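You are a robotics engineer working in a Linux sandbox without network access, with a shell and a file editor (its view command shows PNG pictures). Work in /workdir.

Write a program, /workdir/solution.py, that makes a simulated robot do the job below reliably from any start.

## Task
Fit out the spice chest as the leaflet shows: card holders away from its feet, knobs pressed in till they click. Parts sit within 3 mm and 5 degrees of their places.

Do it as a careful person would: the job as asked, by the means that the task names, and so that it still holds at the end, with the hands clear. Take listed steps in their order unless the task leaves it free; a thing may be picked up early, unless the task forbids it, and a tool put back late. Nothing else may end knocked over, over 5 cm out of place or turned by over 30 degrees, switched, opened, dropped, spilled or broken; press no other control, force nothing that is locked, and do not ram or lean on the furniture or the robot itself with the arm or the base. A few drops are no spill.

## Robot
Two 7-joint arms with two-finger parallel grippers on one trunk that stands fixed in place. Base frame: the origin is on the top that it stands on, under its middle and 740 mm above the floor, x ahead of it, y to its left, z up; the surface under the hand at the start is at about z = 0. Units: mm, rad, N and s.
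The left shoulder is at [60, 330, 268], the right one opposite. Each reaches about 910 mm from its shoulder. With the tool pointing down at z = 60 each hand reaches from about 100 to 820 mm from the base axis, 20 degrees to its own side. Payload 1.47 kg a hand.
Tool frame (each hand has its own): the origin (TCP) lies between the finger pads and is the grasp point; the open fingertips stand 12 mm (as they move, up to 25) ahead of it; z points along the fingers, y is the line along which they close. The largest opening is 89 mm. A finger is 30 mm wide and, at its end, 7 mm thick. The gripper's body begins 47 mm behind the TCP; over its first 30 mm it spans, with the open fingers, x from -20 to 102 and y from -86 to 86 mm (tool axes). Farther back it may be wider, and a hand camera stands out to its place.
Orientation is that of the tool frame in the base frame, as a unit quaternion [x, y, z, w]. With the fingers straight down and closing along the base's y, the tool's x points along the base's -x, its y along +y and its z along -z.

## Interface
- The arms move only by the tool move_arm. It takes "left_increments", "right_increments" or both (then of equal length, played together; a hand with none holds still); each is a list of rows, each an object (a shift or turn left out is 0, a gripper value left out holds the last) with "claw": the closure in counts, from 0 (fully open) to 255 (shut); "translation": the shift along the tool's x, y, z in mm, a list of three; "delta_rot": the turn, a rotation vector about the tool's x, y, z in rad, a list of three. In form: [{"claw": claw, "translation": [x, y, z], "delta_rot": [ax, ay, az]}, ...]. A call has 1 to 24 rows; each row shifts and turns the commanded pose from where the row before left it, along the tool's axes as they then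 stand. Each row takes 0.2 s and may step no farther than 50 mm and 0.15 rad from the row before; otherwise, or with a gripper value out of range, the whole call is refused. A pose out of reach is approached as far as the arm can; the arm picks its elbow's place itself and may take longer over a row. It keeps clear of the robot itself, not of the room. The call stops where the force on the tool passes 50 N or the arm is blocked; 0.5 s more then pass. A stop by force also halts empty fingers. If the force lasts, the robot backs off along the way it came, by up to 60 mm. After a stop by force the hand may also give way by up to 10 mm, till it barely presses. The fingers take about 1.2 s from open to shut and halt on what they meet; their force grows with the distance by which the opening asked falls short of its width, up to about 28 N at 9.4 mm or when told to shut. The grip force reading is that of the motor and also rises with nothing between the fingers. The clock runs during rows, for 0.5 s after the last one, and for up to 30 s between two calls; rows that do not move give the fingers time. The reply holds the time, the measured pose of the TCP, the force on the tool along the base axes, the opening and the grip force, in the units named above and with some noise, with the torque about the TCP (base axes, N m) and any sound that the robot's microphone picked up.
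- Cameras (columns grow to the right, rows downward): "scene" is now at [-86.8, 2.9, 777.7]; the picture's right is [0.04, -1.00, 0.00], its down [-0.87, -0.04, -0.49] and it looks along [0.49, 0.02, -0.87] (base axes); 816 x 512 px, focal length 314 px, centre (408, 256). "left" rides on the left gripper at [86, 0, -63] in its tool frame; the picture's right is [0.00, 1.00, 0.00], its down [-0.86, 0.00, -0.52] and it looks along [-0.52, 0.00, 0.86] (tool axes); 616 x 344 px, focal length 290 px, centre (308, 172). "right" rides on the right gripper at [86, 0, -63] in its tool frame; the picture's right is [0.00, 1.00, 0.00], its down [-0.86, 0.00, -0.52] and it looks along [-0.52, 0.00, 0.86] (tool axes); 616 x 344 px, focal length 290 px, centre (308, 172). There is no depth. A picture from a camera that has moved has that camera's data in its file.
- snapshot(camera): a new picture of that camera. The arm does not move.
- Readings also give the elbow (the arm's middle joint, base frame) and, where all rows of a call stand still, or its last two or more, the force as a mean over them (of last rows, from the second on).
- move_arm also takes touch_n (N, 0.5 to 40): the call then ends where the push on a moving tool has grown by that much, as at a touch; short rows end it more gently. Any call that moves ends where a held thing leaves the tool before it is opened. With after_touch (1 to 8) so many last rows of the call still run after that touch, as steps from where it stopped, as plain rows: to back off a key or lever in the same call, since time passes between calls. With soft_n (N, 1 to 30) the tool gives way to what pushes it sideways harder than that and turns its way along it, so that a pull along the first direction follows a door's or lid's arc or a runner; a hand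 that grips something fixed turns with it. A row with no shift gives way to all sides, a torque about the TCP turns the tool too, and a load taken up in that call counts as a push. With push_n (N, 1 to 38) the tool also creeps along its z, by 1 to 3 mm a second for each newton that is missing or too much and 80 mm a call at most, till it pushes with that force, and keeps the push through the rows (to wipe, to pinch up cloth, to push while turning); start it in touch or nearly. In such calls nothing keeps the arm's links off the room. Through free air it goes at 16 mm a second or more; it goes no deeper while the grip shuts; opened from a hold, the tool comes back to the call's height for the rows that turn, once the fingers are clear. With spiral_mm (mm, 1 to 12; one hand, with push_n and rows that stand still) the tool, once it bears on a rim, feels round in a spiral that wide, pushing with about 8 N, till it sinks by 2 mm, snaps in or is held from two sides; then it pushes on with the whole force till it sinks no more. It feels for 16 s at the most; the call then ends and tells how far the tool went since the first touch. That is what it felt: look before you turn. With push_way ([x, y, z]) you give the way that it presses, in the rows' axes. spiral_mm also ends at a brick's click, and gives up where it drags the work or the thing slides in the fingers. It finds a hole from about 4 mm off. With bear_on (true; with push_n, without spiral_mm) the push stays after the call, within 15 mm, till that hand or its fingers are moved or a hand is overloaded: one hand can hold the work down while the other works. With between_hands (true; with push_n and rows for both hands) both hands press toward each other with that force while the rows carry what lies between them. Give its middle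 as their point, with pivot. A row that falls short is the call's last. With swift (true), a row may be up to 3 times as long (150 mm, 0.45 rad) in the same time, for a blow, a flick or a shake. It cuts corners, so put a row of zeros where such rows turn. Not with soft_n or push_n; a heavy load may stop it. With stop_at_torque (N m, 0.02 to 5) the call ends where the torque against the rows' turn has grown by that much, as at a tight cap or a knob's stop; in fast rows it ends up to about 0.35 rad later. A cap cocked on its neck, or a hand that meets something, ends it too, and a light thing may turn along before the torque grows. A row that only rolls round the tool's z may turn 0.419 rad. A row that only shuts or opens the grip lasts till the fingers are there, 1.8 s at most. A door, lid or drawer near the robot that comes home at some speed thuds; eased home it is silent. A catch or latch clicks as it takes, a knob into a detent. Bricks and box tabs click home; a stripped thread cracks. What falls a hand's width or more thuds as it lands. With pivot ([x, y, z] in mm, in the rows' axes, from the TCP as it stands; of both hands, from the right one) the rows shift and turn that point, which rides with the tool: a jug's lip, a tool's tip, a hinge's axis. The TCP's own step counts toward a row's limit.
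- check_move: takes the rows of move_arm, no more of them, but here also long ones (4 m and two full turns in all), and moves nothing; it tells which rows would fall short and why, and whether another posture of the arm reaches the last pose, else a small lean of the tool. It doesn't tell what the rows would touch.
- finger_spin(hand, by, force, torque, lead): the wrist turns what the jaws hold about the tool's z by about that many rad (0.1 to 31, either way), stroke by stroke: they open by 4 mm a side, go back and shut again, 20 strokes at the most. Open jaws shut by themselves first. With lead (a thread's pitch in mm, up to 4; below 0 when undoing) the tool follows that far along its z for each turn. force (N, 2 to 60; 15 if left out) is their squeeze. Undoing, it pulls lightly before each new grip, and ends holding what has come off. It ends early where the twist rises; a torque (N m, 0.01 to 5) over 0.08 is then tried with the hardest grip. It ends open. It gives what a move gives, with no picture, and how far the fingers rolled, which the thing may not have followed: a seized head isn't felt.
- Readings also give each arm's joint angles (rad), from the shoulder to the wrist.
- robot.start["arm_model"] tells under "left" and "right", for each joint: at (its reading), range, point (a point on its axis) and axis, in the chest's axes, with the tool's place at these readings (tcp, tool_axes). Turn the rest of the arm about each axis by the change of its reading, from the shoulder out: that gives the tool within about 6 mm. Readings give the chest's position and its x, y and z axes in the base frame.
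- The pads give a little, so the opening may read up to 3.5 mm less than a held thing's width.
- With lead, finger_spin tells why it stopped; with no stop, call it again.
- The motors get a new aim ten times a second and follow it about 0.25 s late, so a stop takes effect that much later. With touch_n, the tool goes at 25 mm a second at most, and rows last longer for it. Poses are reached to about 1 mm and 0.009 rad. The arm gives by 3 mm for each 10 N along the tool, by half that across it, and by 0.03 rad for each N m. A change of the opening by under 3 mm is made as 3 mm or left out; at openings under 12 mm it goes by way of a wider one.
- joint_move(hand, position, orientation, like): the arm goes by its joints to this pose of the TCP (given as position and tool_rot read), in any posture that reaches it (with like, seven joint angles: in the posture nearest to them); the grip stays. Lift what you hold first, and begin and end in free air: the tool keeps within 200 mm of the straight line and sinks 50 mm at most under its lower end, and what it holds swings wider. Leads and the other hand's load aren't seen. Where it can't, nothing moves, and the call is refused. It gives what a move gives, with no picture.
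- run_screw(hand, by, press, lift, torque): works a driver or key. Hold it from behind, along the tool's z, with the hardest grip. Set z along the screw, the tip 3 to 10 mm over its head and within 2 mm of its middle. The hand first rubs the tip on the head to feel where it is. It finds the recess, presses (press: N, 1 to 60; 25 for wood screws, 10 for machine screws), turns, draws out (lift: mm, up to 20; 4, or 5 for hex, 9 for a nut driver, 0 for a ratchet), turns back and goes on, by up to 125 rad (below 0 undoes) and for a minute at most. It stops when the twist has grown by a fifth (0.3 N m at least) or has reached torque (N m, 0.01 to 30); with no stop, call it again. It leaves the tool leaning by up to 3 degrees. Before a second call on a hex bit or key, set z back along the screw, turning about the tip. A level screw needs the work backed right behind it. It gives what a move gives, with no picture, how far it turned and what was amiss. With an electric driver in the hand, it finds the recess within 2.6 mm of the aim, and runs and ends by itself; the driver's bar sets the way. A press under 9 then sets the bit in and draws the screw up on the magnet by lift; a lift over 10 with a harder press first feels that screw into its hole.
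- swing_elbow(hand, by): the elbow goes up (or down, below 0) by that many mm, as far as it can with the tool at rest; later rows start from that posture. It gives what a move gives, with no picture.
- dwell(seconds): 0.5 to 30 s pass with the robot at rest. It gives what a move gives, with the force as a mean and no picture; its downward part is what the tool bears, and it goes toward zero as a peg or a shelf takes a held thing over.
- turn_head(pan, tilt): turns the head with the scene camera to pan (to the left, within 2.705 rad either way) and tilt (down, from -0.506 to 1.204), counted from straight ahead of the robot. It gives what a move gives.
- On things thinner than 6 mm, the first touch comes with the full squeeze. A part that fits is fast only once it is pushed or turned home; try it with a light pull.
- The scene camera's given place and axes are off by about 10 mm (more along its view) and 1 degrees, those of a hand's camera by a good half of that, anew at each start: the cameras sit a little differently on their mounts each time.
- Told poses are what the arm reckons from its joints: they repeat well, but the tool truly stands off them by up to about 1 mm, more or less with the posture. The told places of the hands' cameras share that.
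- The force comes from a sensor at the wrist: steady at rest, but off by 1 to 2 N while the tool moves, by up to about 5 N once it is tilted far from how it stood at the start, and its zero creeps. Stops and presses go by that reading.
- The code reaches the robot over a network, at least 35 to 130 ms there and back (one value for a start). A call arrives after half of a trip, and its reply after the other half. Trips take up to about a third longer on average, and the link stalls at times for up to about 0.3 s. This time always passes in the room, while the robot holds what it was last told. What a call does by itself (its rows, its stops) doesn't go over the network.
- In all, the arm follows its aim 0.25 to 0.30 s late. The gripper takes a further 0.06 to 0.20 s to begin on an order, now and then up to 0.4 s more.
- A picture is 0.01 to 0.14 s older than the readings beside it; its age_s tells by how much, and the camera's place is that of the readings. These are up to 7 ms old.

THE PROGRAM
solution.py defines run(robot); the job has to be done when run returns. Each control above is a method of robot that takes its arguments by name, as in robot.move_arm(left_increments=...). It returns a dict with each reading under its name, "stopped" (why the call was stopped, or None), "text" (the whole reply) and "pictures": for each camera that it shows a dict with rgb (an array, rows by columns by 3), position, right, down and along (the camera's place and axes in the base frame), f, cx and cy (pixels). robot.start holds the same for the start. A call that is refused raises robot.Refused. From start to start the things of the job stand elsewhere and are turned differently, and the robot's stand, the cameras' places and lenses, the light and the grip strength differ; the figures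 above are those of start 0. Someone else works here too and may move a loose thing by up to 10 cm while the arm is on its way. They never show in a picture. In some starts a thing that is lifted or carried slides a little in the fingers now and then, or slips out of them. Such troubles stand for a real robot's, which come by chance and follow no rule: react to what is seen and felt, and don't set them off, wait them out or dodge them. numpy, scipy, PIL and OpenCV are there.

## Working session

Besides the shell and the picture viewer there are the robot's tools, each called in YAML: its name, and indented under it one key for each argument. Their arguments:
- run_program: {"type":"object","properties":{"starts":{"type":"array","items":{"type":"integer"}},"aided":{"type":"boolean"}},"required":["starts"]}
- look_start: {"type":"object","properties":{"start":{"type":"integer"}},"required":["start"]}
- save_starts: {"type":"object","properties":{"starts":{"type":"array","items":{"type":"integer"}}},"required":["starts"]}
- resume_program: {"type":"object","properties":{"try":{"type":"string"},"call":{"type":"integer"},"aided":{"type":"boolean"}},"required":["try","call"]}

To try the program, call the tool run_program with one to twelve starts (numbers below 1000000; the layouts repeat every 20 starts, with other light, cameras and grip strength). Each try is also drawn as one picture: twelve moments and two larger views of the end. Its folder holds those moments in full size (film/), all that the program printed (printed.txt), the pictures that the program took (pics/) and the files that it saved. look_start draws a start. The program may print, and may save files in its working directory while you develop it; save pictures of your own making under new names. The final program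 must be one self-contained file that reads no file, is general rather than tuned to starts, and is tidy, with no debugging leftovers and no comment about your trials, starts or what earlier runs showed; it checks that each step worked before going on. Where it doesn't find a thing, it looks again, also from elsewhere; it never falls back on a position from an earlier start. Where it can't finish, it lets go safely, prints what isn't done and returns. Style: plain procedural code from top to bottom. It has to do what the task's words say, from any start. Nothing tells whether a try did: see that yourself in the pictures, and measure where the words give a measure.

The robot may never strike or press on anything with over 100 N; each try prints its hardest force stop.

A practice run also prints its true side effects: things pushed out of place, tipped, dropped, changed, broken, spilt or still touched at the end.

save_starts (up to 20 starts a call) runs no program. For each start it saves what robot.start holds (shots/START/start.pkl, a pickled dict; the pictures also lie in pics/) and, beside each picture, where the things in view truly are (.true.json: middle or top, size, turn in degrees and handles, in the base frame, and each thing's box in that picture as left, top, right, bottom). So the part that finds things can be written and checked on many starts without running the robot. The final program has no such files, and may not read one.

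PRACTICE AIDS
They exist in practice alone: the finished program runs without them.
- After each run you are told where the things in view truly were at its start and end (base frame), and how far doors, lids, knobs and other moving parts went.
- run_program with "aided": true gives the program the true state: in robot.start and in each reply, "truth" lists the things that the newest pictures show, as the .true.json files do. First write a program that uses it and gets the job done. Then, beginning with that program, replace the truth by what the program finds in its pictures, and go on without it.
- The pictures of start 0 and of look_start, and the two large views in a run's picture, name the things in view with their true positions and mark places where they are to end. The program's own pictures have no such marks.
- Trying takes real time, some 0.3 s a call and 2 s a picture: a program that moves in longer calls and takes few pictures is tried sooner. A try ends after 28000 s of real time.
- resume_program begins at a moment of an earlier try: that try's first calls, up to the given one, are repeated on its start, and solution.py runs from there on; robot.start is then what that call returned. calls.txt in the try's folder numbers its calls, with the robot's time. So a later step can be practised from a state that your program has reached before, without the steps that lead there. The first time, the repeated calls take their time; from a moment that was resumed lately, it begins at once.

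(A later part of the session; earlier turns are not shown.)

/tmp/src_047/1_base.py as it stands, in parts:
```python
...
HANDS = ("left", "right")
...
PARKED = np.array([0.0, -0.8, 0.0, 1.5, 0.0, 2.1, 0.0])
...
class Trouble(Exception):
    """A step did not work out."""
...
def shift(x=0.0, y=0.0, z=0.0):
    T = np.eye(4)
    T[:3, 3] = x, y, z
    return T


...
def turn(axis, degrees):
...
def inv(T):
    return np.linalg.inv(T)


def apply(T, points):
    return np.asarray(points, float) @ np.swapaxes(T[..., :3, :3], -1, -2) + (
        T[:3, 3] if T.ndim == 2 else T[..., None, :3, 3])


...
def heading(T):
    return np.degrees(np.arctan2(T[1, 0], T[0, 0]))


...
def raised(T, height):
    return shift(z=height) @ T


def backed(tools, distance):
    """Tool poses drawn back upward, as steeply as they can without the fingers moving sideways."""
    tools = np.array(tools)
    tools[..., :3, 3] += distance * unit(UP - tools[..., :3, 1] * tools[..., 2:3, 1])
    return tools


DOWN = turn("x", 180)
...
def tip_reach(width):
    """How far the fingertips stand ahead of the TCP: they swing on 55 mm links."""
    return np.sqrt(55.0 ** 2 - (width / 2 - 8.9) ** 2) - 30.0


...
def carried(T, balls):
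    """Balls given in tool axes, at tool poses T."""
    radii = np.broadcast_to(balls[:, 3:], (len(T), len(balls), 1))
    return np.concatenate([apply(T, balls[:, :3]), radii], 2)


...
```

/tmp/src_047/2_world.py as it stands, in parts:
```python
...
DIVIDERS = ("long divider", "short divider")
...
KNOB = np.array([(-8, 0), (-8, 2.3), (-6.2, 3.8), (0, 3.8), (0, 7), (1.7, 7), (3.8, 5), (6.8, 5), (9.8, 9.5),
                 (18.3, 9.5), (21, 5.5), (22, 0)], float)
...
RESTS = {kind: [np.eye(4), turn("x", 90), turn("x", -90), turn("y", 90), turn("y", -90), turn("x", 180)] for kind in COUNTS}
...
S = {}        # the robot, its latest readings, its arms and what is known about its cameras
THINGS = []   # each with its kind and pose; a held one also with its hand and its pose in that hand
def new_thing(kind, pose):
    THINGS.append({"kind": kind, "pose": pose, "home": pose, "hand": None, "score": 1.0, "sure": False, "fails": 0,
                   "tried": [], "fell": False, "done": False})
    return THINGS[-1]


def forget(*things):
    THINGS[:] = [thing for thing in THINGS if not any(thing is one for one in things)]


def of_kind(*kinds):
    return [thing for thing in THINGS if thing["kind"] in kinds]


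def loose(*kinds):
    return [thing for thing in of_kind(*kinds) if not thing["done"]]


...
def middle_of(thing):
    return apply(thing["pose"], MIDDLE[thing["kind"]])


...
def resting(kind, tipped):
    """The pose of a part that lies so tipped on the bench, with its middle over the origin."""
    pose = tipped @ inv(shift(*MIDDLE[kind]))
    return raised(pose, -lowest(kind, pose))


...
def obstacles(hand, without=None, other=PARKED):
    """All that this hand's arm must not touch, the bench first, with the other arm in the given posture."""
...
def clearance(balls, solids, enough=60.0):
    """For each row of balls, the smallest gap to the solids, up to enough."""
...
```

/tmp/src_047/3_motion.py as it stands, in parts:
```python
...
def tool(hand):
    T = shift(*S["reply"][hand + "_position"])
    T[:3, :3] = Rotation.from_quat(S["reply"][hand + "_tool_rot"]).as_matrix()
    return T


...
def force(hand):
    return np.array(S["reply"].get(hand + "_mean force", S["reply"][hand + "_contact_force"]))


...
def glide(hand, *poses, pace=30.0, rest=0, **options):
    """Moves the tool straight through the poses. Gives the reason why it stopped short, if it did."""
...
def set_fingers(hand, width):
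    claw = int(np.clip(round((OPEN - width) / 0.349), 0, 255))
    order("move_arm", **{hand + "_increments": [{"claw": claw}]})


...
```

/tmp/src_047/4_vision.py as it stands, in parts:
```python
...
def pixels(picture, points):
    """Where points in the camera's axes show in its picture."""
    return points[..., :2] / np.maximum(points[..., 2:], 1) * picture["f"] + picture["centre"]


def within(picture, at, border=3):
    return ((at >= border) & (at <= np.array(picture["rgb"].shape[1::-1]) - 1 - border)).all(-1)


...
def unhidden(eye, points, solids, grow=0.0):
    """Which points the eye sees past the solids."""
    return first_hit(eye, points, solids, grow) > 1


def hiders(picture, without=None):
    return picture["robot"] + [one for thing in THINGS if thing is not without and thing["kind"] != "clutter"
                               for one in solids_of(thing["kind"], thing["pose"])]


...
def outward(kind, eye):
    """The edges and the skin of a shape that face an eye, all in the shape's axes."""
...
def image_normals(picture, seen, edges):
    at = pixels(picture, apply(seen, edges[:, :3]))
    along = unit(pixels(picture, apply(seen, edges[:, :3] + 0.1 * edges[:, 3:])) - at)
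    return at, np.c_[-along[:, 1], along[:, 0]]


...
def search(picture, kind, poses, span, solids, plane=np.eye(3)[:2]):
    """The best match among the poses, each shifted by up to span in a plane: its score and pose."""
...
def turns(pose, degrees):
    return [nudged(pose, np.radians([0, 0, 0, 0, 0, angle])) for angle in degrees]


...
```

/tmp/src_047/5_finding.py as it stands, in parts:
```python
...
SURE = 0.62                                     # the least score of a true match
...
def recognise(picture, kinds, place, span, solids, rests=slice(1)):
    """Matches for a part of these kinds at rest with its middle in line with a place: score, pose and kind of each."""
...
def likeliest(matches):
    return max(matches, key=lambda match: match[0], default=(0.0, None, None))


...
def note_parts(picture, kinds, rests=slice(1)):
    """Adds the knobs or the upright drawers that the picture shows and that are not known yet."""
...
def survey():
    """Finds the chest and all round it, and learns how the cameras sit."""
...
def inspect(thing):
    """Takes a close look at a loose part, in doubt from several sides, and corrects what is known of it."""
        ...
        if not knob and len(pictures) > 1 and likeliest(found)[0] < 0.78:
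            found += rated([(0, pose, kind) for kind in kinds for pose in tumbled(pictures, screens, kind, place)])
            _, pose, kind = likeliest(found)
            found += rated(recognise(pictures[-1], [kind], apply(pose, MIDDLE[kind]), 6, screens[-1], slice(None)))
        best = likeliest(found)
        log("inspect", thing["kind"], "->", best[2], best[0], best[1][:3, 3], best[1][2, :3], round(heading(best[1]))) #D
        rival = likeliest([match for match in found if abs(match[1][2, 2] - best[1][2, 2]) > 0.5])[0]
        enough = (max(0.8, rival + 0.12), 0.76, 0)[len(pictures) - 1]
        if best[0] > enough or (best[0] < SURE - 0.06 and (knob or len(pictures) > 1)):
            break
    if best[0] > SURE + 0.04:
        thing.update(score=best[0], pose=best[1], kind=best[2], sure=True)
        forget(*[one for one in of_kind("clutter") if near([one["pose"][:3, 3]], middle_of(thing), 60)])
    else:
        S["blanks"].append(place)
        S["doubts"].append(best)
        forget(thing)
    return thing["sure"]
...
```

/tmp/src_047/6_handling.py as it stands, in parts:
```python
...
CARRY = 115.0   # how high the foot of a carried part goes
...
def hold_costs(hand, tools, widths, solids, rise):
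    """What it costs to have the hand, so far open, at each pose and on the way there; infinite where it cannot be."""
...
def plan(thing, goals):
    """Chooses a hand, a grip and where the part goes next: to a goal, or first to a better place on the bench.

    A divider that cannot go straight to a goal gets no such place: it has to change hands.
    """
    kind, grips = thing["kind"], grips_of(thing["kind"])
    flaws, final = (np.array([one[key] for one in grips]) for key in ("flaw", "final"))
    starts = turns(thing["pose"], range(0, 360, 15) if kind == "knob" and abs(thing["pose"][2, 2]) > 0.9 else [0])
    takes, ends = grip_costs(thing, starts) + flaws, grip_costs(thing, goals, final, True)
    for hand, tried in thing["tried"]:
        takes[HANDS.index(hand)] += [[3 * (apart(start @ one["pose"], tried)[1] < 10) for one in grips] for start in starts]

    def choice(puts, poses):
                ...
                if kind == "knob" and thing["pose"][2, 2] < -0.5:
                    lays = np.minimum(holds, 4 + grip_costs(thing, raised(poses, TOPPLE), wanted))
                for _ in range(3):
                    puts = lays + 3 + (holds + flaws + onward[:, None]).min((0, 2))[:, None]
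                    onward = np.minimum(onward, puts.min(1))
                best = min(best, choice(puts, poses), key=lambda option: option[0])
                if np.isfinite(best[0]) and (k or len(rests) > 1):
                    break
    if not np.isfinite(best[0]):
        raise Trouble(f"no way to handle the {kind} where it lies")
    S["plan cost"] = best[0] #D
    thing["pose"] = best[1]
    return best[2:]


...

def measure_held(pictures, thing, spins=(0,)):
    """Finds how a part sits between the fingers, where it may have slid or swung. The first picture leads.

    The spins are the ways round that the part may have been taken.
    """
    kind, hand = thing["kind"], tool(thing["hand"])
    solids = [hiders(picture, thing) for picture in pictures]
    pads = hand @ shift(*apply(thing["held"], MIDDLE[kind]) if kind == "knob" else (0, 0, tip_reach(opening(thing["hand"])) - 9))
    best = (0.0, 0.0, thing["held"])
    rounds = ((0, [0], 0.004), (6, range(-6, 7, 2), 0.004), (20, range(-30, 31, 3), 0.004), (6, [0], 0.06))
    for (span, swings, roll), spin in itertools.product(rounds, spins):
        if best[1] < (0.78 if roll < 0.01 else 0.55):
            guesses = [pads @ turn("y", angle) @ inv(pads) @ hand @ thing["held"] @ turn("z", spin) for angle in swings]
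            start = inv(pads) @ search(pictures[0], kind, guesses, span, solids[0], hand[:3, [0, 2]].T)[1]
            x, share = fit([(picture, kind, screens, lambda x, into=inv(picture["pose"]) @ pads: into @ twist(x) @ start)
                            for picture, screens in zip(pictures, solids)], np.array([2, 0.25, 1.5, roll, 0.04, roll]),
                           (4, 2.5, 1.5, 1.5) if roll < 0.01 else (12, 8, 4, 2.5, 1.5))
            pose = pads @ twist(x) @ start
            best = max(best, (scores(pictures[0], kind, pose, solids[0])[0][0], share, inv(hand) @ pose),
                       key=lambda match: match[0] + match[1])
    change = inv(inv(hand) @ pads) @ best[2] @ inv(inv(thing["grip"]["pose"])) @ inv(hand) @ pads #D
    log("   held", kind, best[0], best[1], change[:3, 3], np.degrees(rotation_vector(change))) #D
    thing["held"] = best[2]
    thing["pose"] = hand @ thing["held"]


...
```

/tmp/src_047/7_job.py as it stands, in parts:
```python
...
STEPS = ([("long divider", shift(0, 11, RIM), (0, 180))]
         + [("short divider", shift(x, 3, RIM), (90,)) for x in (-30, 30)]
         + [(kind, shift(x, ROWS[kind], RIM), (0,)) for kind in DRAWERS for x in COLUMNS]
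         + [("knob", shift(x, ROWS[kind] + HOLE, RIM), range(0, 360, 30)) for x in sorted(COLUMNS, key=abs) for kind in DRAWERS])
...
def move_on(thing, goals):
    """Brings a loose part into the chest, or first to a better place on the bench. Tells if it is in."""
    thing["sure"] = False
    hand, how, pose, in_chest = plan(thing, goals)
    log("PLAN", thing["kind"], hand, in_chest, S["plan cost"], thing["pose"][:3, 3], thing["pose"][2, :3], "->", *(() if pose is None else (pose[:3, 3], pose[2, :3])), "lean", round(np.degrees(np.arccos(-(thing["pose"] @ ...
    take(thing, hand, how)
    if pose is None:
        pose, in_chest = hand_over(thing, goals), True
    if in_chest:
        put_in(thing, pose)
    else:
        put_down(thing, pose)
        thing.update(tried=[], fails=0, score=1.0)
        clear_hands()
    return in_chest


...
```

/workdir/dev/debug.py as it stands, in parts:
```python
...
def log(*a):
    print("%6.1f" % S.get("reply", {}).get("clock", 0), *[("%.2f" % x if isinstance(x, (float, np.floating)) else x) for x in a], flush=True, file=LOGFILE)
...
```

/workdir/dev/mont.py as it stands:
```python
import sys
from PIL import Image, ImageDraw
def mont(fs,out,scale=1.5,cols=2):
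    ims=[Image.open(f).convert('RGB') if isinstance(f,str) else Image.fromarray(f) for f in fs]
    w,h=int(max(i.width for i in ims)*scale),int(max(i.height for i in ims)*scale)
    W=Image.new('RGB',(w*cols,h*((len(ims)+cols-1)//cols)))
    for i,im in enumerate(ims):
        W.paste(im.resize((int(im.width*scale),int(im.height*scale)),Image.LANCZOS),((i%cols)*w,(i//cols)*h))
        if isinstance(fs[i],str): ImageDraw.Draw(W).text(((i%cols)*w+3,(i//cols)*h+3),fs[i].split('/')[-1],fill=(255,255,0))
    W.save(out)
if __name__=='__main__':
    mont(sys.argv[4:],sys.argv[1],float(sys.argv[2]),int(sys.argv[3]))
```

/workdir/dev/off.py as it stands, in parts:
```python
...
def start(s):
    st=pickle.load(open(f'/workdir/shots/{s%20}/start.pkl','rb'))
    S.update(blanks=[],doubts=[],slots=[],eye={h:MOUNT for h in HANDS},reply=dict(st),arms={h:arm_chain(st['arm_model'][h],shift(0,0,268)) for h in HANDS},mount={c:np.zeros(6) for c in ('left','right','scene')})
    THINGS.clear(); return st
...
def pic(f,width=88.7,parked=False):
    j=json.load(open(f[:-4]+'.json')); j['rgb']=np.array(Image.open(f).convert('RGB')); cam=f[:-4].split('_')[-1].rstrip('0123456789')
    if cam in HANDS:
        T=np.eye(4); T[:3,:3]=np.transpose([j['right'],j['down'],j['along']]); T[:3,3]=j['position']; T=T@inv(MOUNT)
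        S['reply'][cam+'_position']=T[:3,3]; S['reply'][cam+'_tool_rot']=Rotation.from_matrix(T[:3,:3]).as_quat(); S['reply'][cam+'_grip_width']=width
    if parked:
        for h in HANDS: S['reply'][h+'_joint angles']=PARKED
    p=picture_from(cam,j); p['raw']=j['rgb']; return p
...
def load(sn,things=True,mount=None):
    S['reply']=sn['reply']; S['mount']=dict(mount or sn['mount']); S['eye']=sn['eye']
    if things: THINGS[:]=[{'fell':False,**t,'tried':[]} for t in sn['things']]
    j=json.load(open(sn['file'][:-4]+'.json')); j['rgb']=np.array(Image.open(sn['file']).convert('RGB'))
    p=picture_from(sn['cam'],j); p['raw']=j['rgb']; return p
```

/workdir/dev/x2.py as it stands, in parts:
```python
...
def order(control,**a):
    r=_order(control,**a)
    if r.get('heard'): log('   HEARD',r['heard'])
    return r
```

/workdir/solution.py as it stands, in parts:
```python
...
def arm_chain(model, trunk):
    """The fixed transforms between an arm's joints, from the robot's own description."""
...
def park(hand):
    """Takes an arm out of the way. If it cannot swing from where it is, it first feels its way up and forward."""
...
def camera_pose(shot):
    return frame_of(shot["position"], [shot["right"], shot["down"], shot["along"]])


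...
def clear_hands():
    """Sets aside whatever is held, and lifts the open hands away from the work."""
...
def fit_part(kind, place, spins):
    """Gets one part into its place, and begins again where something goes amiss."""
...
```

View /workdir/pics/k9b.png

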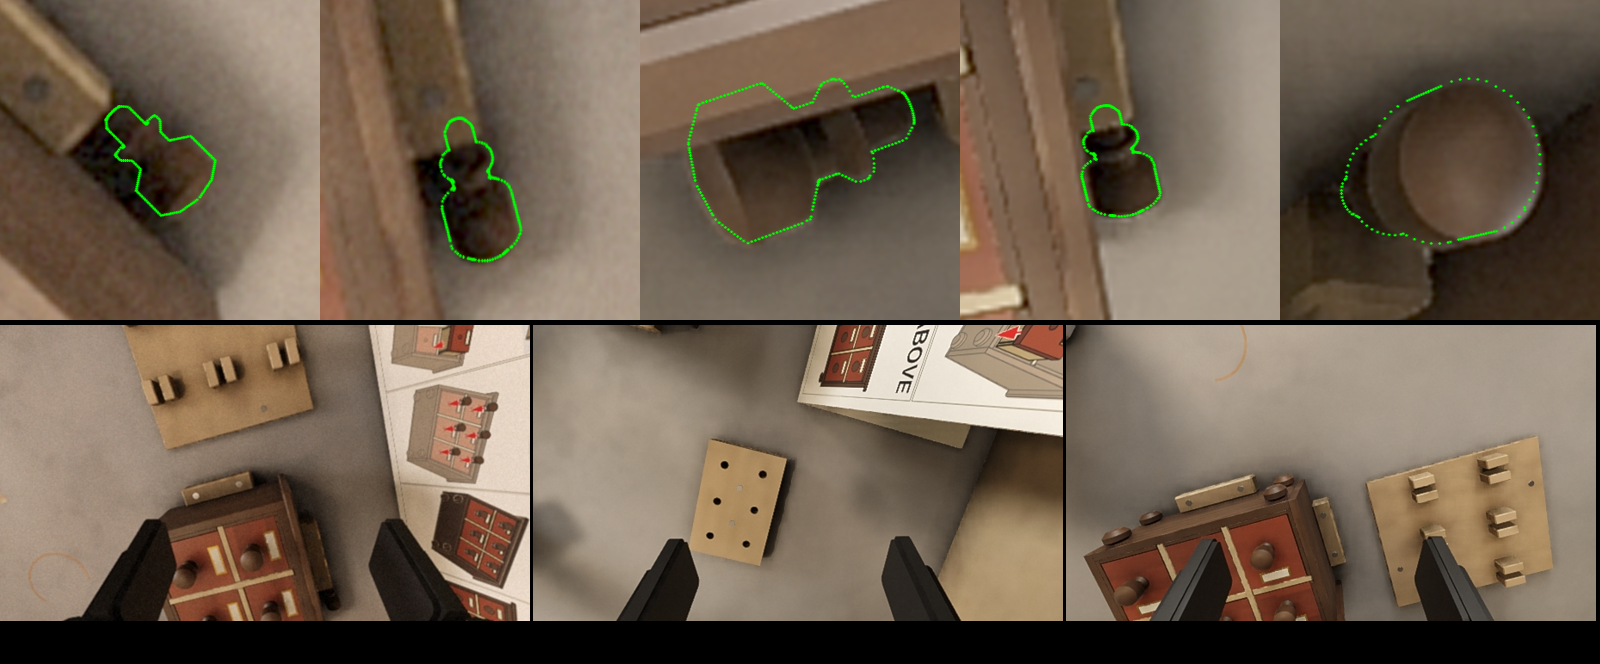

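```bash
cd /workdir; cat > /tmp/d9.py <<'E'
exec(open('/workdir/dev/off.py').read())
start(9); R='/workdir/runs/048_start2009/pics/'
S['mount'],C=pickle.load(open('/tmp/a9.pkl','rb'))
chest=new_thing('chest',C)
def P(f):
    S['reply']['left_position']=S['reply']['right_position']=np.array([0,900,900.]); return pic(R+f+'.png')
p=P('897_left'); so=hiders(p)
pose=likeliest(recognise(p,['knob'],np.array([400,76,10.]),20,so,slice(None)))[1]
for pl in ([408,74,10],[404,70,10],[398,66,10],[402,78,10],[411,70,10]):
    m=likeliest(recognise(p,['knob'],np.array(pl,float),20,so,slice(None))); print(pl,m[0],(inv(C)@m[1])[:3,3],(inv(C)@m[1])[:3,2])
ims=[]
for f in ('890_right','892_right','897_left','791_left','481_left'):
    p=P(f); so=hiders(p); s,q=search(p,'knob',[pose],3,so)
    eye,seen=p['pose'][:3,3],inv(p['pose'])@q; out=[]
    for part in outward('knob',apply(inv(q),eye)):
        at=pixels(p,apply(seen,part[:,:3])); shows=within(p,at)&unhidden(eye,apply(q,part[:,:3]),so); c,r=(at[shows]+.5).astype(int).T
        if part.shape[1]==6:
            x,y=image_normals(p,seen,part)[1][shows].T; m=(p['slopes'][r,c]*np.c_[x*x,x*y,y*y]).sum(1)
        else: m=p['colours'][r,c,7]; out+=[np.median(p['rgb'][r,c],0),p['colours'][r,c,4].mean(),p['colours'][r,c,5].mean()]
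        out+=[round(float(m.mean()),2),round(float(shows.mean()),2)]
    print(f,round(s,2),out)
E
python3 /tmp/d9.py; cat src/3_motion.py; cat dev/x0.py dev/x2.py dev/x5.py; cat dev/build.py
```

```text
[408, 74, 10] 0.6165237632112318 [55.97 95.87  6.85] [0.97 0.04 0.24]
[404, 70, 10] 0.6267068211833347 [51.95 96.64  6.85] [ 0.97 -0.04  0.24]
[398, 66, 10] 0.6213271713134128 [56.1  94.9   6.85] [0.97 0.1  0.24]
[402, 78, 10] 0.621354485673119 [56.09 94.9   6.85] [0.97 0.1  0.24]
[411, 70, 10] 0.6213252720595592 [56.09 94.9   6.85] [0.97 0.1  0.24]
890_right 0.62 [0.47, 1.0, array([25.33, 15.66,  9.87], dtype=float32), np.float64(0.7704975513091865), np.float64(0.004154676982077107), 0.77, 1.0]
892_right 0.54 [0.57, 0.86, array([11.21,  6.65,  3.54], dtype=float32), np.float64(0.593732866921073), np.float64(0.0), 0.59, 0.9]
897_left 0.62 [0.46, 0.61, array([27.56, 16.95,  9.82], dtype=float32), np.float64(0.904237094199971), np.float64(0.013048521288477055), 0.89, 0.85]
791_left 0.68 [0.77, 0.72, array([10.74,  6.1 ,  3.31], dtype=float32), np.float64(0.7115814198244775), np.float64(0.0), 0.71, 0.78]
481_left 0.7 [0.52, 1.0, array([38.06, 23.67, 14.62], dtype=float32), np.float64(0.9391241521091679), np.float64(0.00938024171126532), 0.93, 1.0]


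# ---------------------------------------------------------------- moving

def order(control, **arguments):
    """Calls a control and keeps its readings."""
    reply = getattr(S["robot"], control)(**arguments)
    S["reply"] = reply
    S["clicks"] += any(word in str(reply.get("heard")) for word in ("snap", "click"))
    for thing in THINGS:
        if thing["hand"]:
            thing["pose"] = tool(thing["hand"]) @ thing["held"]
    if reply["stopped"] and "as was asked" not in reply["stopped"]: log("   STOP:", reply["stopped"][:130]) #D
    return reply


def tool(hand):
    T = shift(*S["reply"][hand + "_position"])
    T[:3, :3] = Rotation.from_quat(S["reply"][hand + "_tool_rot"]).as_matrix()
    return T


def joints(hand):
    return np.array(S["reply"][hand + "_joint angles"])


def opening(hand):
    return S["reply"][hand + "_grip_width"]


def force(hand):
    return np.array(S["reply"].get(hand + "_mean force", S["reply"][hand + "_contact_force"]))


def load_of(hand):
    return next((thing for thing in THINGS if thing["hand"] == hand), None)


def lose(thing, how):
    thing.update(hand=None, fell=True)
    forget(thing)
    raise Trouble(f"the {thing['kind']} {how}")


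def check_load(hand):
    thing = load_of(hand)
    if thing and ("left the tool" in (S["reply"]["stopped"] or "") or opening(hand) < 2):
        lose(thing, "slipped out of the fingers")


def between(A, B, pace=45.0):
    """Poses on the straight way from A to B, each no more than one row from the last."""
    spin = rotation_vector(inv(A) @ B)
    count = int(max(apart(A, B)[0] / pace, np.linalg.norm(spin) / 0.14)) + 1
    way = []
    for share in np.arange(1, count + 1) / count:
        way.append(A @ twist(np.r_[0, 0, 0, spin * share]))
        way[-1][:3, 3] = A[:3, 3] + (B - A)[:3, 3] * share
    return way


def glide(hand, *poses, pace=30.0, rest=0, **options):
    """Moves the tool straight through the poses. Gives the reason why it stopped short, if it did."""
    way = [S["aim"][hand]]
    for pose in poses:
        way += between(way[-1], pose, pace)
    steps = [inv(a) @ b for a, b in zip(way, way[1:])] + [np.eye(4)] * rest
    rows = [{"translation": step[:3, 3].tolist(), "delta_rot": rotation_vector(step).tolist()} for step in steps]
    for first in range(0, len(rows), 24):
        stopped = order("move_arm", **{hand + "_increments": rows[first:first + 24]}, **options)["stopped"]
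        S["aim"][hand] = tool(hand) if stopped or "soft_n" in options else way[-1]
        check_load(hand)
        if stopped:
            return stopped
    return None


def set_fingers(hand, width):
    claw = int(np.clip(round((OPEN - width) / 0.349), 0, 255))
    order("move_arm", **{hand + "_increments": [{"claw": claw}]})


def posture_costs(hand, q, good, solids):
    """What speaks against each posture: things near the arm, joint limits, a stretched or folded arm, a straight wrist."""
    arm, costs = S["arms"][hand], np.full(len(q), np.inf)
    if good.any():
        q = q[good]
        gripper = hand_balls(OPEN)
        gap = np.minimum(clearance(arm_balls(arm, q)[1][:, 1:], solids), own_gap(arm, q, gripper[gripper[:, 3] > 5]))
        spare = np.minimum(q - arm["range"][:, 0], arm["range"][:, 1] - q).min(1)
        excess = np.array([0.4 - spare, 0.95 - q[:, 3], q[:, 3] - 2.7, 0.45 - np.abs(q[:, 5])])
        costs[good] = np.where(gap > 12, 2 * (1 - gap / 60) ** 2, np.inf) + [6, 4, 6, 6] @ excess.clip(0)
    return costs


def reach(hand, goals, solids):
    """The best posture for each tool pose and its cost, which is infinite where there is none."""
    best, costs = np.zeros((len(goals), 7)), np.full(len(goals), np.inf)
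    for swivel in (0.0, 0.5, -0.5, 1.0, -1.0):
        todo = np.flatnonzero(costs > abs(swivel) + 0.3)
        if len(todo):
            q, good = postures(S["arms"][hand], goals[todo], swivel)
            cost = abs(swivel) + posture_costs(hand, q, good, solids)
            better = cost < costs[todo]
            best[todo[better]], costs[todo[better]] = q[better], cost[better]
    return best, costs


def route(hand, goal, attempt):
    """Postures that lead to the goal posture with the arm, the hand and its load clear of everything.

    Each attempt after the first takes another detour.
    """
    arm, solids, start = S["arms"][hand], obstacles(hand, other=joints(OTHER[hand])), joints(hand)
    balls, load = hand_balls(opening(hand)), load_of(hand)
    if load:
        balls = np.vstack([balls, part_balls(load["kind"], load["held"])])

    def bodies(q):
        T, links = arm_balls(arm, q)
        return links, carried(T, balls)

    def fitting(q, margin):
        """Which postures keep the margin. Near an end of the way that has less, it is enough to draw off."""
        good = own_gap(arm, q, balls) > least
        for body, end, room in zip(bodies(q), ends, rooms):
            moved = np.linalg.norm(body[:, None, :, :3] - end[..., :3], axis=3)
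            body[..., 3] += np.minimum((room[:, None] + 0.1 * moved).min(1), margin)
            good &= clearance(body, solids, 1) > 0
        return good

    @functools.cache
    def free(a, b):
        q = np.linspace(nodes[a], nodes[b], int(np.abs((nodes[b] - nodes[a]) * sway).max() / 0.03) + 4)
        return fitting(q[2::7], margin).all() and fitting(q, margin).all()

    ends, sway = bodies(np.array([start, goal])), np.array([1, 1, 1, 1, 0.5, 0.5, 0.3])
    rooms = [clearance(end, solids, 23) - 3 for end in ends]
    least = min(own_gap(arm, np.array([start, goal]), balls).min() - 3, 20)
    chance = np.random.default_rng(attempt)
    for margin, count in ((30, 0), (30, 150), (12, 400)):
        shares = np.repeat(chance.uniform(-0.3, 1.3, (count, 3)).clip(0, 1), (1, 3, 3), axis=1)
        vias = start + (goal - start) * shares + chance.normal(0, sway, (count, 7)) * chance.choice([0.12, 0.3, 0.6], (count, 1))
        vias = vias[((vias > arm["range"][:, 0] + 0.12) & (vias < arm["range"][:, 1] - 0.12)).all(1) & (vias[:, 3] > 0.7)]
        vias = vias[(forward(arm, vias)[0][:, 2, 2] < -0.2) & fitting(vias, margin + 5)]
        nodes = np.vstack([start, goal, vias])
        lengths = np.linalg.norm(nodes[:, None] - nodes, axis=2) + 0.5
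        if attempt > 1:
            lengths[0, 1] = lengths[1, 0] = np.inf
        free.cache_clear()
        for _ in range(2 * count + 1):
            after, way = dijkstra(lengths, indices=1, return_predecessors=True)[1], [0]
            while after[way[-1]] >= 0:
                way.append(after[way[-1]])
            blocked = next((step for step in zip(way, way[1:]) if not free(*step)), None)
            if not blocked:
                break
            lengths[blocked] = lengths[blocked[::-1]] = np.inf
        if not blocked and way[-1] == 1:
            return nodes[way]
    raise Trouble("no free way for the arm")


def legs(arm, a, b):
    """Splits a swing until the tool keeps close to the straight line in each piece."""
    path = forward(arm, np.linspace(a, b, 9))[0][:, :3, 3]
    bow = path - np.linspace(path[0], path[-1], 9)
    if np.abs(b - a)[:6].max() < 1.2 and abs(b - a)[6] < 2.8 and np.abs(bow).max() < 80 and bow[:, 2].min() > -25:
        return [b]
    return legs(arm, a, (a + b) / 2) + legs(arm, (a + b) / 2, b)


def in_posture(hand, q, slack=30):
    """Whether every link of the arm is about where these joint angles put it."""
    wanted, found = arm_balls(S["arms"][hand], [q, joints(hand)])[1]
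    return np.linalg.norm(wanted - found, axis=1).max() < slack and abs(joints(hand) - q)[4:].max() < 0.5


def swing(hand, q, pose):
    """One move by the joints. Tells whether the robot took it."""
    try:
        stopped = order("joint_move", hand=hand, position=pose[:3, 3].tolist(), like=q.tolist(),
                        orientation=Rotation.from_matrix(pose[:3, :3]).as_quat().tolist())["stopped"]
    except S["robot"].Refused:
        log("   refused", joints(hand), q) #D
        return False
    S["aim"][hand] = tool(hand) if stopped else pose
    check_load(hand)
    if stopped:
        raise Trouble(f"the {hand} arm met something")
    return True


def travel(hand, goal, pose=None):
    """Swings the arm to a posture; pose is the exact tool pose that it stands for."""
    arm = S["arms"][hand]
    for attempt in range(5):
        way = route(hand, goal, attempt)
        stops = [q for a, b in zip(way, way[1:]) for q in legs(arm, a, b)]
        for q in stops:
            last = q is stops[-1]
            if not swing(hand, q, pose if last and pose is not None else forward(arm, q)[0][0]):
                break
            if not in_posture(hand, q, 60 if last else 30):
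                log("   posture off", joints(hand) - q, q) #D
                break
        else:
            return
    raise Trouble(f"the {hand} arm cannot swing there")


def go(hand, pose):
    """Brings the tool to a pose by a free way, with the other arm parked."""
    q, cost = reach(hand, pose[None], obstacles(hand))
    if not np.isfinite(cost[0]):
        raise Trouble("out of reach")
    park(OTHER[hand])
    travel(hand, q[0], pose)


def park(hand):
    """Takes an arm out of the way. If it cannot swing from where it is, it first feels its way up and forward."""
    if not in_posture(hand, PARKED):
        try:
            travel(hand, PARKED)
        except Trouble:
            glide(hand, shift(40, 0, 90) @ tool(hand), pace=5, touch_n=8)
            travel(hand, PARKED)
import json
LOG=[]
def snap(c):
    S['robot'].snapshot(camera=c)
    LOG.append({k:v for k,v in S['reply'].items() if k not in('pictures','text','truth','arm_model')}); LOG[-1]['cam']=c
    json.dump(LOG,open('snaps.json','w'))
C=shift(451,185)@turn('z',-135)@shift(0.7,-0.4)
def setup(robot):
    S.update(robot=robot,reply=robot.start,arms={h:arm_chain(robot.start['arm_model'][h],shift(0,0,268)) for h in HANDS})
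    S['aim']={h:tool(h) for h in HANDS}
    new_thing('chest',C); new_thing('rack',C@shift(-265,42)); new_thing('block',C@shift(275,157))
    new_thing('leaflet',C@shift(-39,195)@turn('x',62))
    S['room']=[solid(C,(-730,730,440,470,0,400))]
    new_thing('long divider',C@shift(-265,107,80)); new_thing('short divider',C@shift(-265,42,80)); new_thing('short divider',C@shift(-265,-23,80))
    for k,x,y,a in (('deep',295,290,-136),('deep',195,184,-120),('deep',129,52,-106),('shallow',310,-199,-149),('shallow',294,68,0),('shallow',433,-13,65)):
        new_thing(k+' drawer',shift(x,y,74)@turn('z',a))
def rep(tag,h):
    r=S['reply']; T=inv(C)@tool(h)
    log(tag,T[:3,3],'F',force(h),'M',r[h+'_torque'],'w',opening(h),r[h+'_gripper_force'],(r['stopped'] or '')[:50])
    extra={k:v for k,v in r.items() if not k.startswith(('left joints','right joints','left_','right_','chest','head','clock','text','pictures','stopped','truth'))}
    if extra: log('    ',extra)
def take(h,t,g,w):
    T=t['pose']@g
    go(h,raised(T,60)); set_fingers(h,w); glide(h,T); set_fingers(h,0); rep('grip',h)
    t['hand']=h; t['held']=inv(g)
def spiral(h,n=15,mm=3):
    order('move_arm',**{h+'_increments':[{}]*2},push_n=n,spiral_mm=mm); rep('spiral',h); print(S['reply']['text'][:400])

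def peck(h,G,top,tn=2.5,n=25,seed=0):
    rng=np.random.default_rng(seed)
    for k in range(n):
        o=rng.normal(0,min(0.12*k,0.7),2)
        H=shift(*o)@raised(G,top+2)
        glide(h,raised(H,2),H,pace=10); e=(inv(C)@tool(h)@shift(z=80)-inv(C)@G@shift(z=80))[:2,3]; a=rotation_vector(tool(h)@inv(G))[2]*1000
        st=glide(h,raised(H,-7),pace=1.01,touch_n=tn)
        log('peck',k,e,a,'z',tool(h)[2,3]-G[2,3],force(h),S['reply'][h+'_torque'],bool(st))
        if k==0 and st: print(st)
        if not st: return shift(*o)@G
    raise Trouble('no')
import pickle
_look=look; SNAPS=[]
def look(camera):
    p=_look(camera)
    SNAPS.append({'cam':camera,'reply':{k:v for k,v in S['reply'].items() if k not in('pictures','text','truth','arm_model')},'things':[dict(t) for t in THINGS],'mount':dict(S['mount']),'eye':S['eye'],'arms':S['arms'],'slots':S['slots']})
    pickle.dump(SNAPS,open('snaps.pkl','wb'))
    return p
def again(robot,run,k=-1):
    sn=pickle.load(open(f'/workdir/runs/{run}/snaps.pkl','rb'))[k]; s=int(run.split('start')[-1])
    st=pickle.load(open(f'/workdir/shots/{s%20}/start.pkl','rb'))
    S.update(robot=robot,clicks=0,blanks=[],doubts=[],slots=sn.get('slots',[]),mount=sn['mount'],eye=sn['eye'],arms=sn.get('arms') or {h:arm_chain(st['arm_model'][h],shift(z=268)) for h in HANDS})
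    THINGS[:]=[{'score':1.,'fails':0,'fell':False,**t,'tried':[]} for t in sn['things']]; order('dwell',seconds=0.5); S['aim']={h:tool(h) for h in HANDS}
_order=order
def order(control,**a):
    r=_order(control,**a)
    if r.get('heard'): log('   HEARD',r['heard'])
    return r
# practice only: lets go of a divider on the way from the rack to the chest
import os
class Dropped(Exception): pass
START=int(os.getcwd().split('start')[-1]) if 'start' in os.getcwd() else 0
_put_in=put_in
def put_in(thing,goal):
    rng=np.random.default_rng(int(abs(S['mount']['left'][0])*1e4)); n=len([t for t in of_kind(*DIVIDERS) if t['done']])
    if n<rng.choice([0,0,1,2]): return _put_in(thing,goal)
    hand=thing['hand']; f=rng.uniform(0.1,0.85); A=S['aim'][hand]; park(OTHER[hand])
    Bs=[raised(g@inv(thing['held']),74+35) for g in turns(goal,[0])]; way=between(A,Bs[0],20)
    k=max(int(f*len(way)),1); way=[A]+way[:k+2]
    steps=[inv(a)@b for a,b in zip(way,way[1:])]; rows=[{"translation": s[:3,3].tolist(), "delta_rot": rotation_vector(s).tolist()} for s in steps]
    rows[k-1]['claw']=170
    order('move_arm',**{hand+'_increments':rows[-24:]}); S['aim'][hand]=tool(hand); log('DROP',thing['kind'],f)
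    order('dwell',seconds=1); look(hand); raise Dropped
_run=run
def run(robot):
    try: _run(robot)
    except Dropped:
        for t in THINGS: t['hand']=None
        head_view(0,1)
import sys,glob,re
# build.py [final] [extra files...]: concatenates src/*.py into solution.py
args=sys.argv[1:]
final='final' in args
upto=[a for a in args if a.isdigit()]
fs=sorted(glob.glob('/workdir/src/[0-9]_*.py'))
if upto: fs=[f for f in fs if int(f.split('/')[-1][0])<=int(upto[0])]
s=''.join(open(f).read() for f in fs)
if final:
    s=''.join(l for l in s.splitlines(True) if not l.rstrip().endswith('#D'))
else:
    s+=open('/workdir/dev/debug.py').read()
    for a in args:
        if a.endswith('.py'): s+='\n\n'+open(a).read()
out=[a[4:] for a in args if a.startswith('out=')]
open(out[0] if out else '/workdir/solution.py','w').write(s)
print(len(s.splitlines()),'lines')
```

```bash
cd /workdir; cat > /tmp/e9.py <<'E'
exec(open('/workdir/dev/off.py').read())
start(9); R='/workdir/runs/048_start2009/pics/'
def P(f):
    S['reply']['left_position']=S['reply']['right_position']=np.array([0,900,900.]); print('   ->',f); return pic(R+f+'.png',parked=True)
for h in HANDS: S['reply'][h+'_joint angles']=PARKED
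Q=iter('005_scene 007_scene 009_scene 012_left 015_left 019_left 022_left 029_right 032_right 034_right 038_right 043_scene'.split())
view_of=head_view=lambda *a,**k: P(next(Q))
survey()
C=of_kind('chest')[0]['pose']
for kind,place,spins in STEPS[:-1]: new_thing(kind,C@place@turn('z',list(spins)[0]))['done']=True
forget(*loose(*DIVIDERS))
pickle.dump((S['mount'],THINGS),open('/tmp/e9.pkl','wb'))
for t in THINGS[:5]: print(t['kind'],(inv(C)@t['pose'])[:3,3],heading(inv(C)@t['pose']))
for f in ('887_scene','890_right','892_right'):
    note_parts(P(f),('knob',),slice(None)); print([(t['score'],middle_of(t)) for t in loose('knob')])
Q=iter('897_left 791_left 890_right'.split())
for t in loose('knob'): print(inspect(t))
E
python3 /tmp/e9.py
```

```text
   -> 005_scene
   -> 007_scene
   -> 009_scene
   0.0 fixture chest 0.75 1.00 (array([397.13, 159.68,   0.  ]), np.float64(41.1))
   0.0 board [   0.28   35.58 5358.62   85.05] 428
   0.0 fixture leaflet 0.64 1.00 (array([591.86,  48.35,   0.  ]), np.float64(-137.5))
   0.0 fixture leaflet 0.69 1.00 (array([592.72,  46.4 ,   0.  ]), np.float64(-137.8))
   0.0 fixture leaflet 0.69 1.00 (array([592.72,  46.4 ,   0.  ]), np.float64(-137.8))
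   0.0 board [   0.28   35.58 4309.13   79.93] 428
   0.0 fixture rack 0.80 1.00 (array([617.39, 324.7 ,   0.  ]), np.float64(44.5))
   0.0 fixture block 0.91 1.00 (array([ 297.34, -143.81,    0.  ]), np.float64(43.6))
   -> 012_left
   0.0    chest view left [0.58 0.86] [-2.69 -2.94]
   -> 015_left
   0.0    chest view left [0.69 0.87] [-2.14 -3.29]
   -> 019_left
   0.0    chest view left [0.68 0.86] [-2.68 -3.94]
   -> 022_left
   0.0    chest view left [0.43 0.88] [-4.52 -4.84]
   0.0 camera left [ 2.91 -4.58 -8.14  0.42  0.91  0.88] chest [-12.78  22.24   0.     0.     0.     3.83] share 0.88
   -> 029_right
   0.0    chest view right [0.77] [-3.68]
   -> 032_right
   0.0    chest view right [0.86] [-2.95]
   -> 034_right
   0.0    chest view right [0.88] [-2.86]
   -> 038_right
   0.0    chest view right [0.82] [-2.16]
   0.0 camera right [-2.76  4.06 -1.69 -0.09 -0.55  0.25] chest [-0.56 -0.02  0.    0.    0.    0.01] share 0.84
   -> 043_scene
   0.0 camera scene [-19.59   0.68  12.69  -0.31  -0.34  -2.46] chest [-0.   -0.    0.    0.   -0.    0.01] share 0.75
   0.0 board [6143.79  118.09    1.54   72.29] 424
   0.0 fixture leaflet 0.70 1.00 (array([578.71,  82.11,   0.  ]), np.float64(-135.3))
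   0.0 fixture leaflet 0.70 1.00 (array([578.71,  82.11,   0.  ]), np.float64(-135.3))
   0.0 fixture leaflet 0.70 1.00 (array([578.71,  82.11,   0.  ]), np.float64(-135.3))
   0.0 board [5048.94   94.31    1.54   72.29] 424
   0.0 fixture rack 0.78 1.00 (array([597.59, 343.8 ,  -0.  ]), np.float64(-135.0))
   0.0 fixture block 0.91 1.00 (array([ 298.95, -122.26,    0.  ]), np.float64(-134.9))
chest [0. 0. 0.] 3.5381305193773147e-16
leaflet [-66.82 214.39   0.  ] -0.3555040178077933
back board [  0. 424.   0.] 3.5381305193773147e-16
rack [-265.25   42.73   -0.  ] -0.010732909422312203
block [275.5  161.01   0.  ] 0.0795580463407362
   -> 887_scene
   0.0    part? knob 0.59 [555. 245.  10.] [557.43 232.31   6.85] [-0.97 -0.    0.24]
   0.0    part? knob 0.62 [420.  272.5  90. ] [487.09 303.8    6.85] [-0.97  0.    0.24]
   0.0    part? knob 0.59 [477.5 217.5  90. ] [557.47 232.26   6.85] [-0.97 -0.    0.24]
   0.0    part? knob 0.58 [435.  257.5  90. ] [508.92 280.97   6.85] [-0.97 -0.    0.24]
   0.0    part? knob 0.63 [417.5 215.   90. ] [409.94 210.34  86.85] [-0.97 -0.    0.24]
   0.0    part? knob 0.60 [365. 170.  90.] [380.07 187.29  86.85] [-0.97 -0.    0.24]
   0.0    part? knob 0.61 [347.5 150.   90. ] [348.7  153.45  86.85] [-0.97  0.    0.24]
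   0.0    part? knob 0.57 [392.5 202.5  90. ] [378.12 210.39  86.85] [-0.97  0.    0.24]
[(np.float64(0.6294041419132625), array([422.2 , 216.2 ,  90.23]))]
   -> 890_right
   0.0    part? knob 0.57 [400.   67.5  10. ] [409.08  77.65   6.85] [-0.97 -0.    0.24]
[(np.float64(0.6294041419132625), array([422.2 , 216.2 ,  90.23]))]
   -> 892_right
   0.0    part? knob 0.65 [397.5  62.5  10. ] [395.66  62.81   6.85] [-0.97 -0.    0.24]
[(np.float64(0.6294041419132625), array([422.2 , 216.2 ,  90.23])), (np.float64(0.6461087122874776), array([402.06,  74.79,  10.23]))]
   -> 897_left
   0.0 inspect knob -> knob 0.40 [425.93 330.94   6.85] [-0.97  0.    0.24] 0
False
   -> 791_left
   0.0 inspect knob -> knob 0.75 [404.75  73.07  20.49] [-0.56 -0.   -0.83] 35
   -> 890_right
   0.0 inspect knob -> knob 0.63 [410.4   77.27   6.85] [-0.97 -0.    0.24] -130Traceback (most recent call last):
  File "/tmp/e9.py", line 17, in <module>
    for t in loose('knob'): print(inspect(t))
                                  ~~~~~~~^^^
  File "/workdir/src/5_finding.py", line 367, in inspect
    pictures.append(view_of(place, distance, HANDS, pictures, thing, across, slope=68))
                    ~~~~~~~^^^^^^^^^^^^^^^^^^^^^^^^^^^^^^^^^^^^^^^^^^^^^^^^^^^^^^^^^^^
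  File "/tmp/e9.py", line 7, in <lambda>
    view_of=head_view=lambda *a,**k: P(next(Q))
                                       ~~~~^^^
StopIteration
```

```bash
cd /workdir; cat > /tmp/f9.py <<'E'
exec(open('/workdir/dev/off.py').read())
start(9); R='/workdir/runs/048_start2009/pics/'
def P(f):
    S['reply']['left_position']=S['reply']['right_position']=np.array([0,900,900.]); print('   ->',f); return pic(R+f+'.png',parked=True)
for h in HANDS: S['reply'][h+'_joint angles']=PARKED
S['mount'],THINGS[:]=pickle.load(open('/tmp/e9.pkl','rb'))
note_parts(P('892_right'),('knob',),slice(None))
Q=iter('897_left 791_left 890_right 481_left'.split())
view_of=lambda *a,**k: P(next(Q))
for t in loose('knob'): print(inspect(t))
p=P('897_left'); print(apply(p['pose'],[0,0,150]))
p=P('900_left'); print(apply(p['pose'],[0,0,150]),apply(p['pose'],[0,0,280]))
E
python3 /tmp/f9.py
```

```text
   -> 892_right
   0.0    part? knob 0.65 [397.5  62.5  10. ] [395.66  62.81   6.85] [-0.97 -0.    0.24]
   -> 897_left
   0.0 inspect knob -> knob 0.58 [410.7   82.06   6.85] [-0.97  0.    0.24] -148
   -> 791_left
   0.0 inspect knob -> knob 0.64 [393.96  63.36   6.85] [-0.97  0.    0.24] 49
   -> 890_right
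   0.0 inspect knob -> knob 0.63 [410.4   77.27   6.85] [-0.97 -0.    0.24] -130
False
   -> 897_left
[402.42  74.78  10.52]
   -> 900_left
[ 386.95 -102.32  137.43] [ 375.31 -124.16    9.82]
```

```bash
cd /workdir; cat runs/048_start2018/printed.txt; cat dev/ed.py; grep -n "def backed" -A6 src/1_base.py; grep -n "def raised" -A4 src/1_base.py; grep -n "^DOWN" src/1_base.py
python3 - <<'E'
import re
def sub(f,a,b):
    s=open(f).read(); assert s.count(a)==1,(f,a,s.count(a)); open(f,'w').write(s.replace(a,b))
sub('src/5_finding.py','''        if best[0] > enough or (best[0] < SURE - 0.06 and (knob or len(pictures) > 1)):
            break''','''        hopeless = SURE - 0.06 if len(pictures) > 1 else knob * (SURE - 0.11)
        if not hopeless <= best[0] <= enough:
            break''')
sub('src/6_handling.py','''    A divider that cannot go straight to a goal gets no such place: it has to change hands.
''','''    A divider that cannot go straight to a goal gets no such place: it has to change hands. Gives None if no grip will do.
''')
sub('src/6_handling.py','''    if not np.isfinite(best[0]):
        raise Trouble(f"no way to handle the {kind} where it lies")
''','''    if not np.isfinite(best[0]):
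        return None
''')
sub('src/6_handling.py','''def measure_held(pictures''','''def roll_out(thing):
    """Lays the shut fingertips on a knob that has no room round it for a grip, and rolls it toward the open."""
    ways = np.array(turns(shift(*middle_of(thing)), range(0, 360, 15)))
    way = ways[clearance(carried(ways, np.array([(20, 0, 0, 0.0)])), obstacles("left", thing)[1:]).argmax()]
    stroke, options = shift(*22 * way[:3, 0]), []
    for ahead, lean in itertools.product((-6, 0, 4, 8), (0, 10, 20)):
        tools = np.array([way @ shift(ahead, 0, KNOB[:, 1].max()) @ turn("y", lean) @ turn("z", yaw) @ DOWN @ shift(z=-tip_reach(0))
                          for yaw in (0, 180, 90, 270)])
        for hand in HANDS:
            costs = sum(hold_costs(hand, T, np.zeros(4), obstacles(hand, thing), CARRY) for T in (tools, stroke @ tools))
            options += zip(costs + (ahead + lean) / 4 + [0, 0, 4, 4], [hand] * 4, tools)
    cost, hand, top = min(options, key=lambda option: option[0])
    log("ROLL OUT", hand, cost, way[:3, 0], (inv(way) @ top @ shift(z=tip_reach(0)))[:3].ravel()) #D
    if not np.isfinite(cost):
        raise Trouble("no way to get at the knob where it lies")
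    go(hand, backed(top, CARRY))
    set_fingers(hand, 0)
    stopped = glide(hand, backed(top, 80)) or glide(hand, backed(top, 7), pace=5, touch_n=5)
    if not stopped and glide(hand, raised(top, -4), pace=1.01, touch_n=2.5):
        log("   on it at", tool(hand)[2, 3] - top[2, 3], force(hand)) #D
        pressed = raised(S["aim"][hand], -2)
        glide(hand, pressed, stroke @ pressed, pace=2, touch_n=15)
        log("   rolled", (tool(hand) - top)[:3, 3], force(hand)) #D


def measure_held(pictures''')
sub('src/7_job.py','''    hand, how, pose, in_chest = plan(thing, goals)
''','''    chosen = plan(thing, goals)
    if not chosen:
        if thing["kind"] == "knob":
            roll_out(thing)
        raise Trouble(f"the {thing['kind']} lay where the fingers could not grip it")
    hand, how, pose, in_chest = chosen
''')
E
cat > /tmp/g9.py <<'E'
exec(open('/workdir/dev/off.py').read())
start(9); R='/workdir/runs/048_start2009/pics/'
for h in HANDS: S['reply'][h+'_joint angles']=PARKED
S['mount'],THINGS[:]=pickle.load(open('/tmp/e9.pkl','rb')); C=THINGS[0]['pose']
S['bench']=pic(R+'880_scene.png',parked=True)
def go(h,T): raise Trouble('go')
goals=[C@shift(60,33,80)@turn('z',a) for a in range(0,360,30)]
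for x,y,a in ((69.6,96,0),(69.6,90,0),(72,106,10),(74,116,20),(0,108,0),(108,60,90),(-20,-94,0)):
    k=new_thing('knob',C@shift(x,y)@turn('z',a)@resting('knob',RESTS['knob'][0])); t=time.time()
    r=plan(k,goals); print(x,y,a,'plan',r and (r[0],r[3],S['plan cost']),round(time.time()-t,1))
    try: roll_out(k)
    except Trouble as e: print(e,round(time.time()-t,1))
    forget(k)
E
python3 /tmp/g9.py
```

```text
Trying again: the short divider slipped out of the fingers.
Trying again: the knob slipped out of the fingers.
Trying again: the knob slipped out of the fingers.
Trying again: the knob slipped out of the fingers.
The chest is fitted out.
def sub(p,old,new,n=1):
    p='/workdir/src/'+[f for f in __import__('os').listdir('/workdir/src') if f.startswith(str(p))][0]
    s=open(p).read(); assert s.count(old)>=1,(p,old); s=s.replace(old,new) if n==0 else s.replace(old,new,n); open(p,'w').write(s)
def between(p,a,b,new):
    p='/workdir/src/'+[f for f in __import__('os').listdir('/workdir/src') if f.startswith(str(p))][0]
    s=open(p).read(); i=s.index(a); j=s.index(b,i+1) if b else len(s); open(p,'w').write(s[:i]+new+s[j:])
94:def backed(tools, distance):
95-    """Tool poses drawn back upward, as steeply as they can without the fingers moving sideways."""
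96-    tools = np.array(tools)
97-    tools[..., :3, 3] += distance * unit(UP - tools[..., :3, 1] * tools[..., 2:3, 1])
98-    return tools
99-
100-
90:def raised(T, height):
91-    return shift(z=height) @ T
92-
93-
94-def backed(tools, distance):
101:DOWN = turn("x", 180)
69.6 96 0 plan None 0.3
   0.0 ROLL OUT left 3.15 [ 0.5  -0.87  0.  ] [ 1.   0.   0.   8.   0.  -1.  -0.  -0.   0.   0.  -1.   9.5]
go 1.3
69.6 90 0 plan None 0.3
   0.0 ROLL OUT left 6.19 [ 0.71 -0.71  0.  ] [ 0.98 -0.   -0.17  8.   -0.   -1.   -0.   -0.   -0.17  0.   -0.98  9.5 ]
go 1.1
72 106 10 plan ('left', False, np.float64(11.986813741166957)) 0.7
   0.0 ROLL OUT left 0.92 [ 0.5  -0.87  0.  ] [ 1.   0.   0.   0.   0.  -1.  -0.  -0.   0.   0.  -1.   9.5]
go 1.8
74 116 20 plan ('left', True, np.float64(1.4536410159078794)) 0.4
   0.0 ROLL OUT left -0.97 [ 0.26 -0.97  0.  ] [ 1.  -0.  -0.  -6.   0.  -1.  -0.  -0.   0.   0.  -1.   9.5]
go 1.4
0 108 0 plan ('left', False, np.float64(7.685556692547015)) 0.6
   0.0 ROLL OUT left 2.30 [ 0.71 -0.71  0.  ] [ 1.  -0.  -0.   8.   0.  -1.  -0.  -0.   0.   0.  -1.   9.5]
go 1.9
108 60 90 plan None 0.3
   0.0 ROLL OUT left 11.28 [-0.5  -0.87  0.  ] [ 0.    0.94 -0.34  8.    1.   -0.    0.   -0.   -0.   -0.34 -0.94  9.5 ]
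go 0.9
-20 -94 0 plan ('left', False, np.float64(17.69727060110557)) 0.7
   0.0 ROLL OUT right 2.30 [-0.71  0.71  0.  ] [ 1.   0.   0.   8.   0.  -1.  -0.  -0.   0.   0.  -1.   9.5]
go 2.6
```

```bash
cd /workdir; sed -i 's/itertools.product((-6, 0, 4, 8), (0, 10, 20))/itertools.product((-6, 0, 3, 6, 9), (0, 10, 20))/' src/6_handling.py; cp /tmp/e9.pkl dev/e9.pkl; cat > dev/x9.py <<'E'
# practice only: last knob of 048_start2009, resumed at call 839
def run(robot):
    st=pickle.load(open('/workdir/shots/9/start.pkl','rb'))
    S.update(robot=robot,clicks=0,blanks=[],doubts=[],slots=[],arms={h:arm_chain(st['arm_model'][h],shift(z=268)) for h in HANDS})
    S['mount'],THINGS[:]=pickle.load(open('/workdir/dev/e9.pkl','rb'))
    order('dwell',seconds=0.5); S['aim']={h:tool(h) for h in HANDS}
    S['eye']={h:inv(tool(h))@camera_pose(robot.snapshot(camera=h)['pictures'][h]) for h in HANDS}
    global glance
    _g=glance; n=[0]
    def glance(kind):
        n[0]+=1
        if n[0]>5: raise KeyboardInterrupt
        _g(kind)
    try: fit_part(*STEPS[-1]); print('fitted')
    except (Trouble,KeyboardInterrupt) as t: print('stopped',t)
    clear_hands()
    for h in HANDS: park(h)
E
python3 dev/build.py dev/x2.py dev/x9.py; python3 -m py_compile solution.py && echo ok
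```

```text
2131 lines
ok
```

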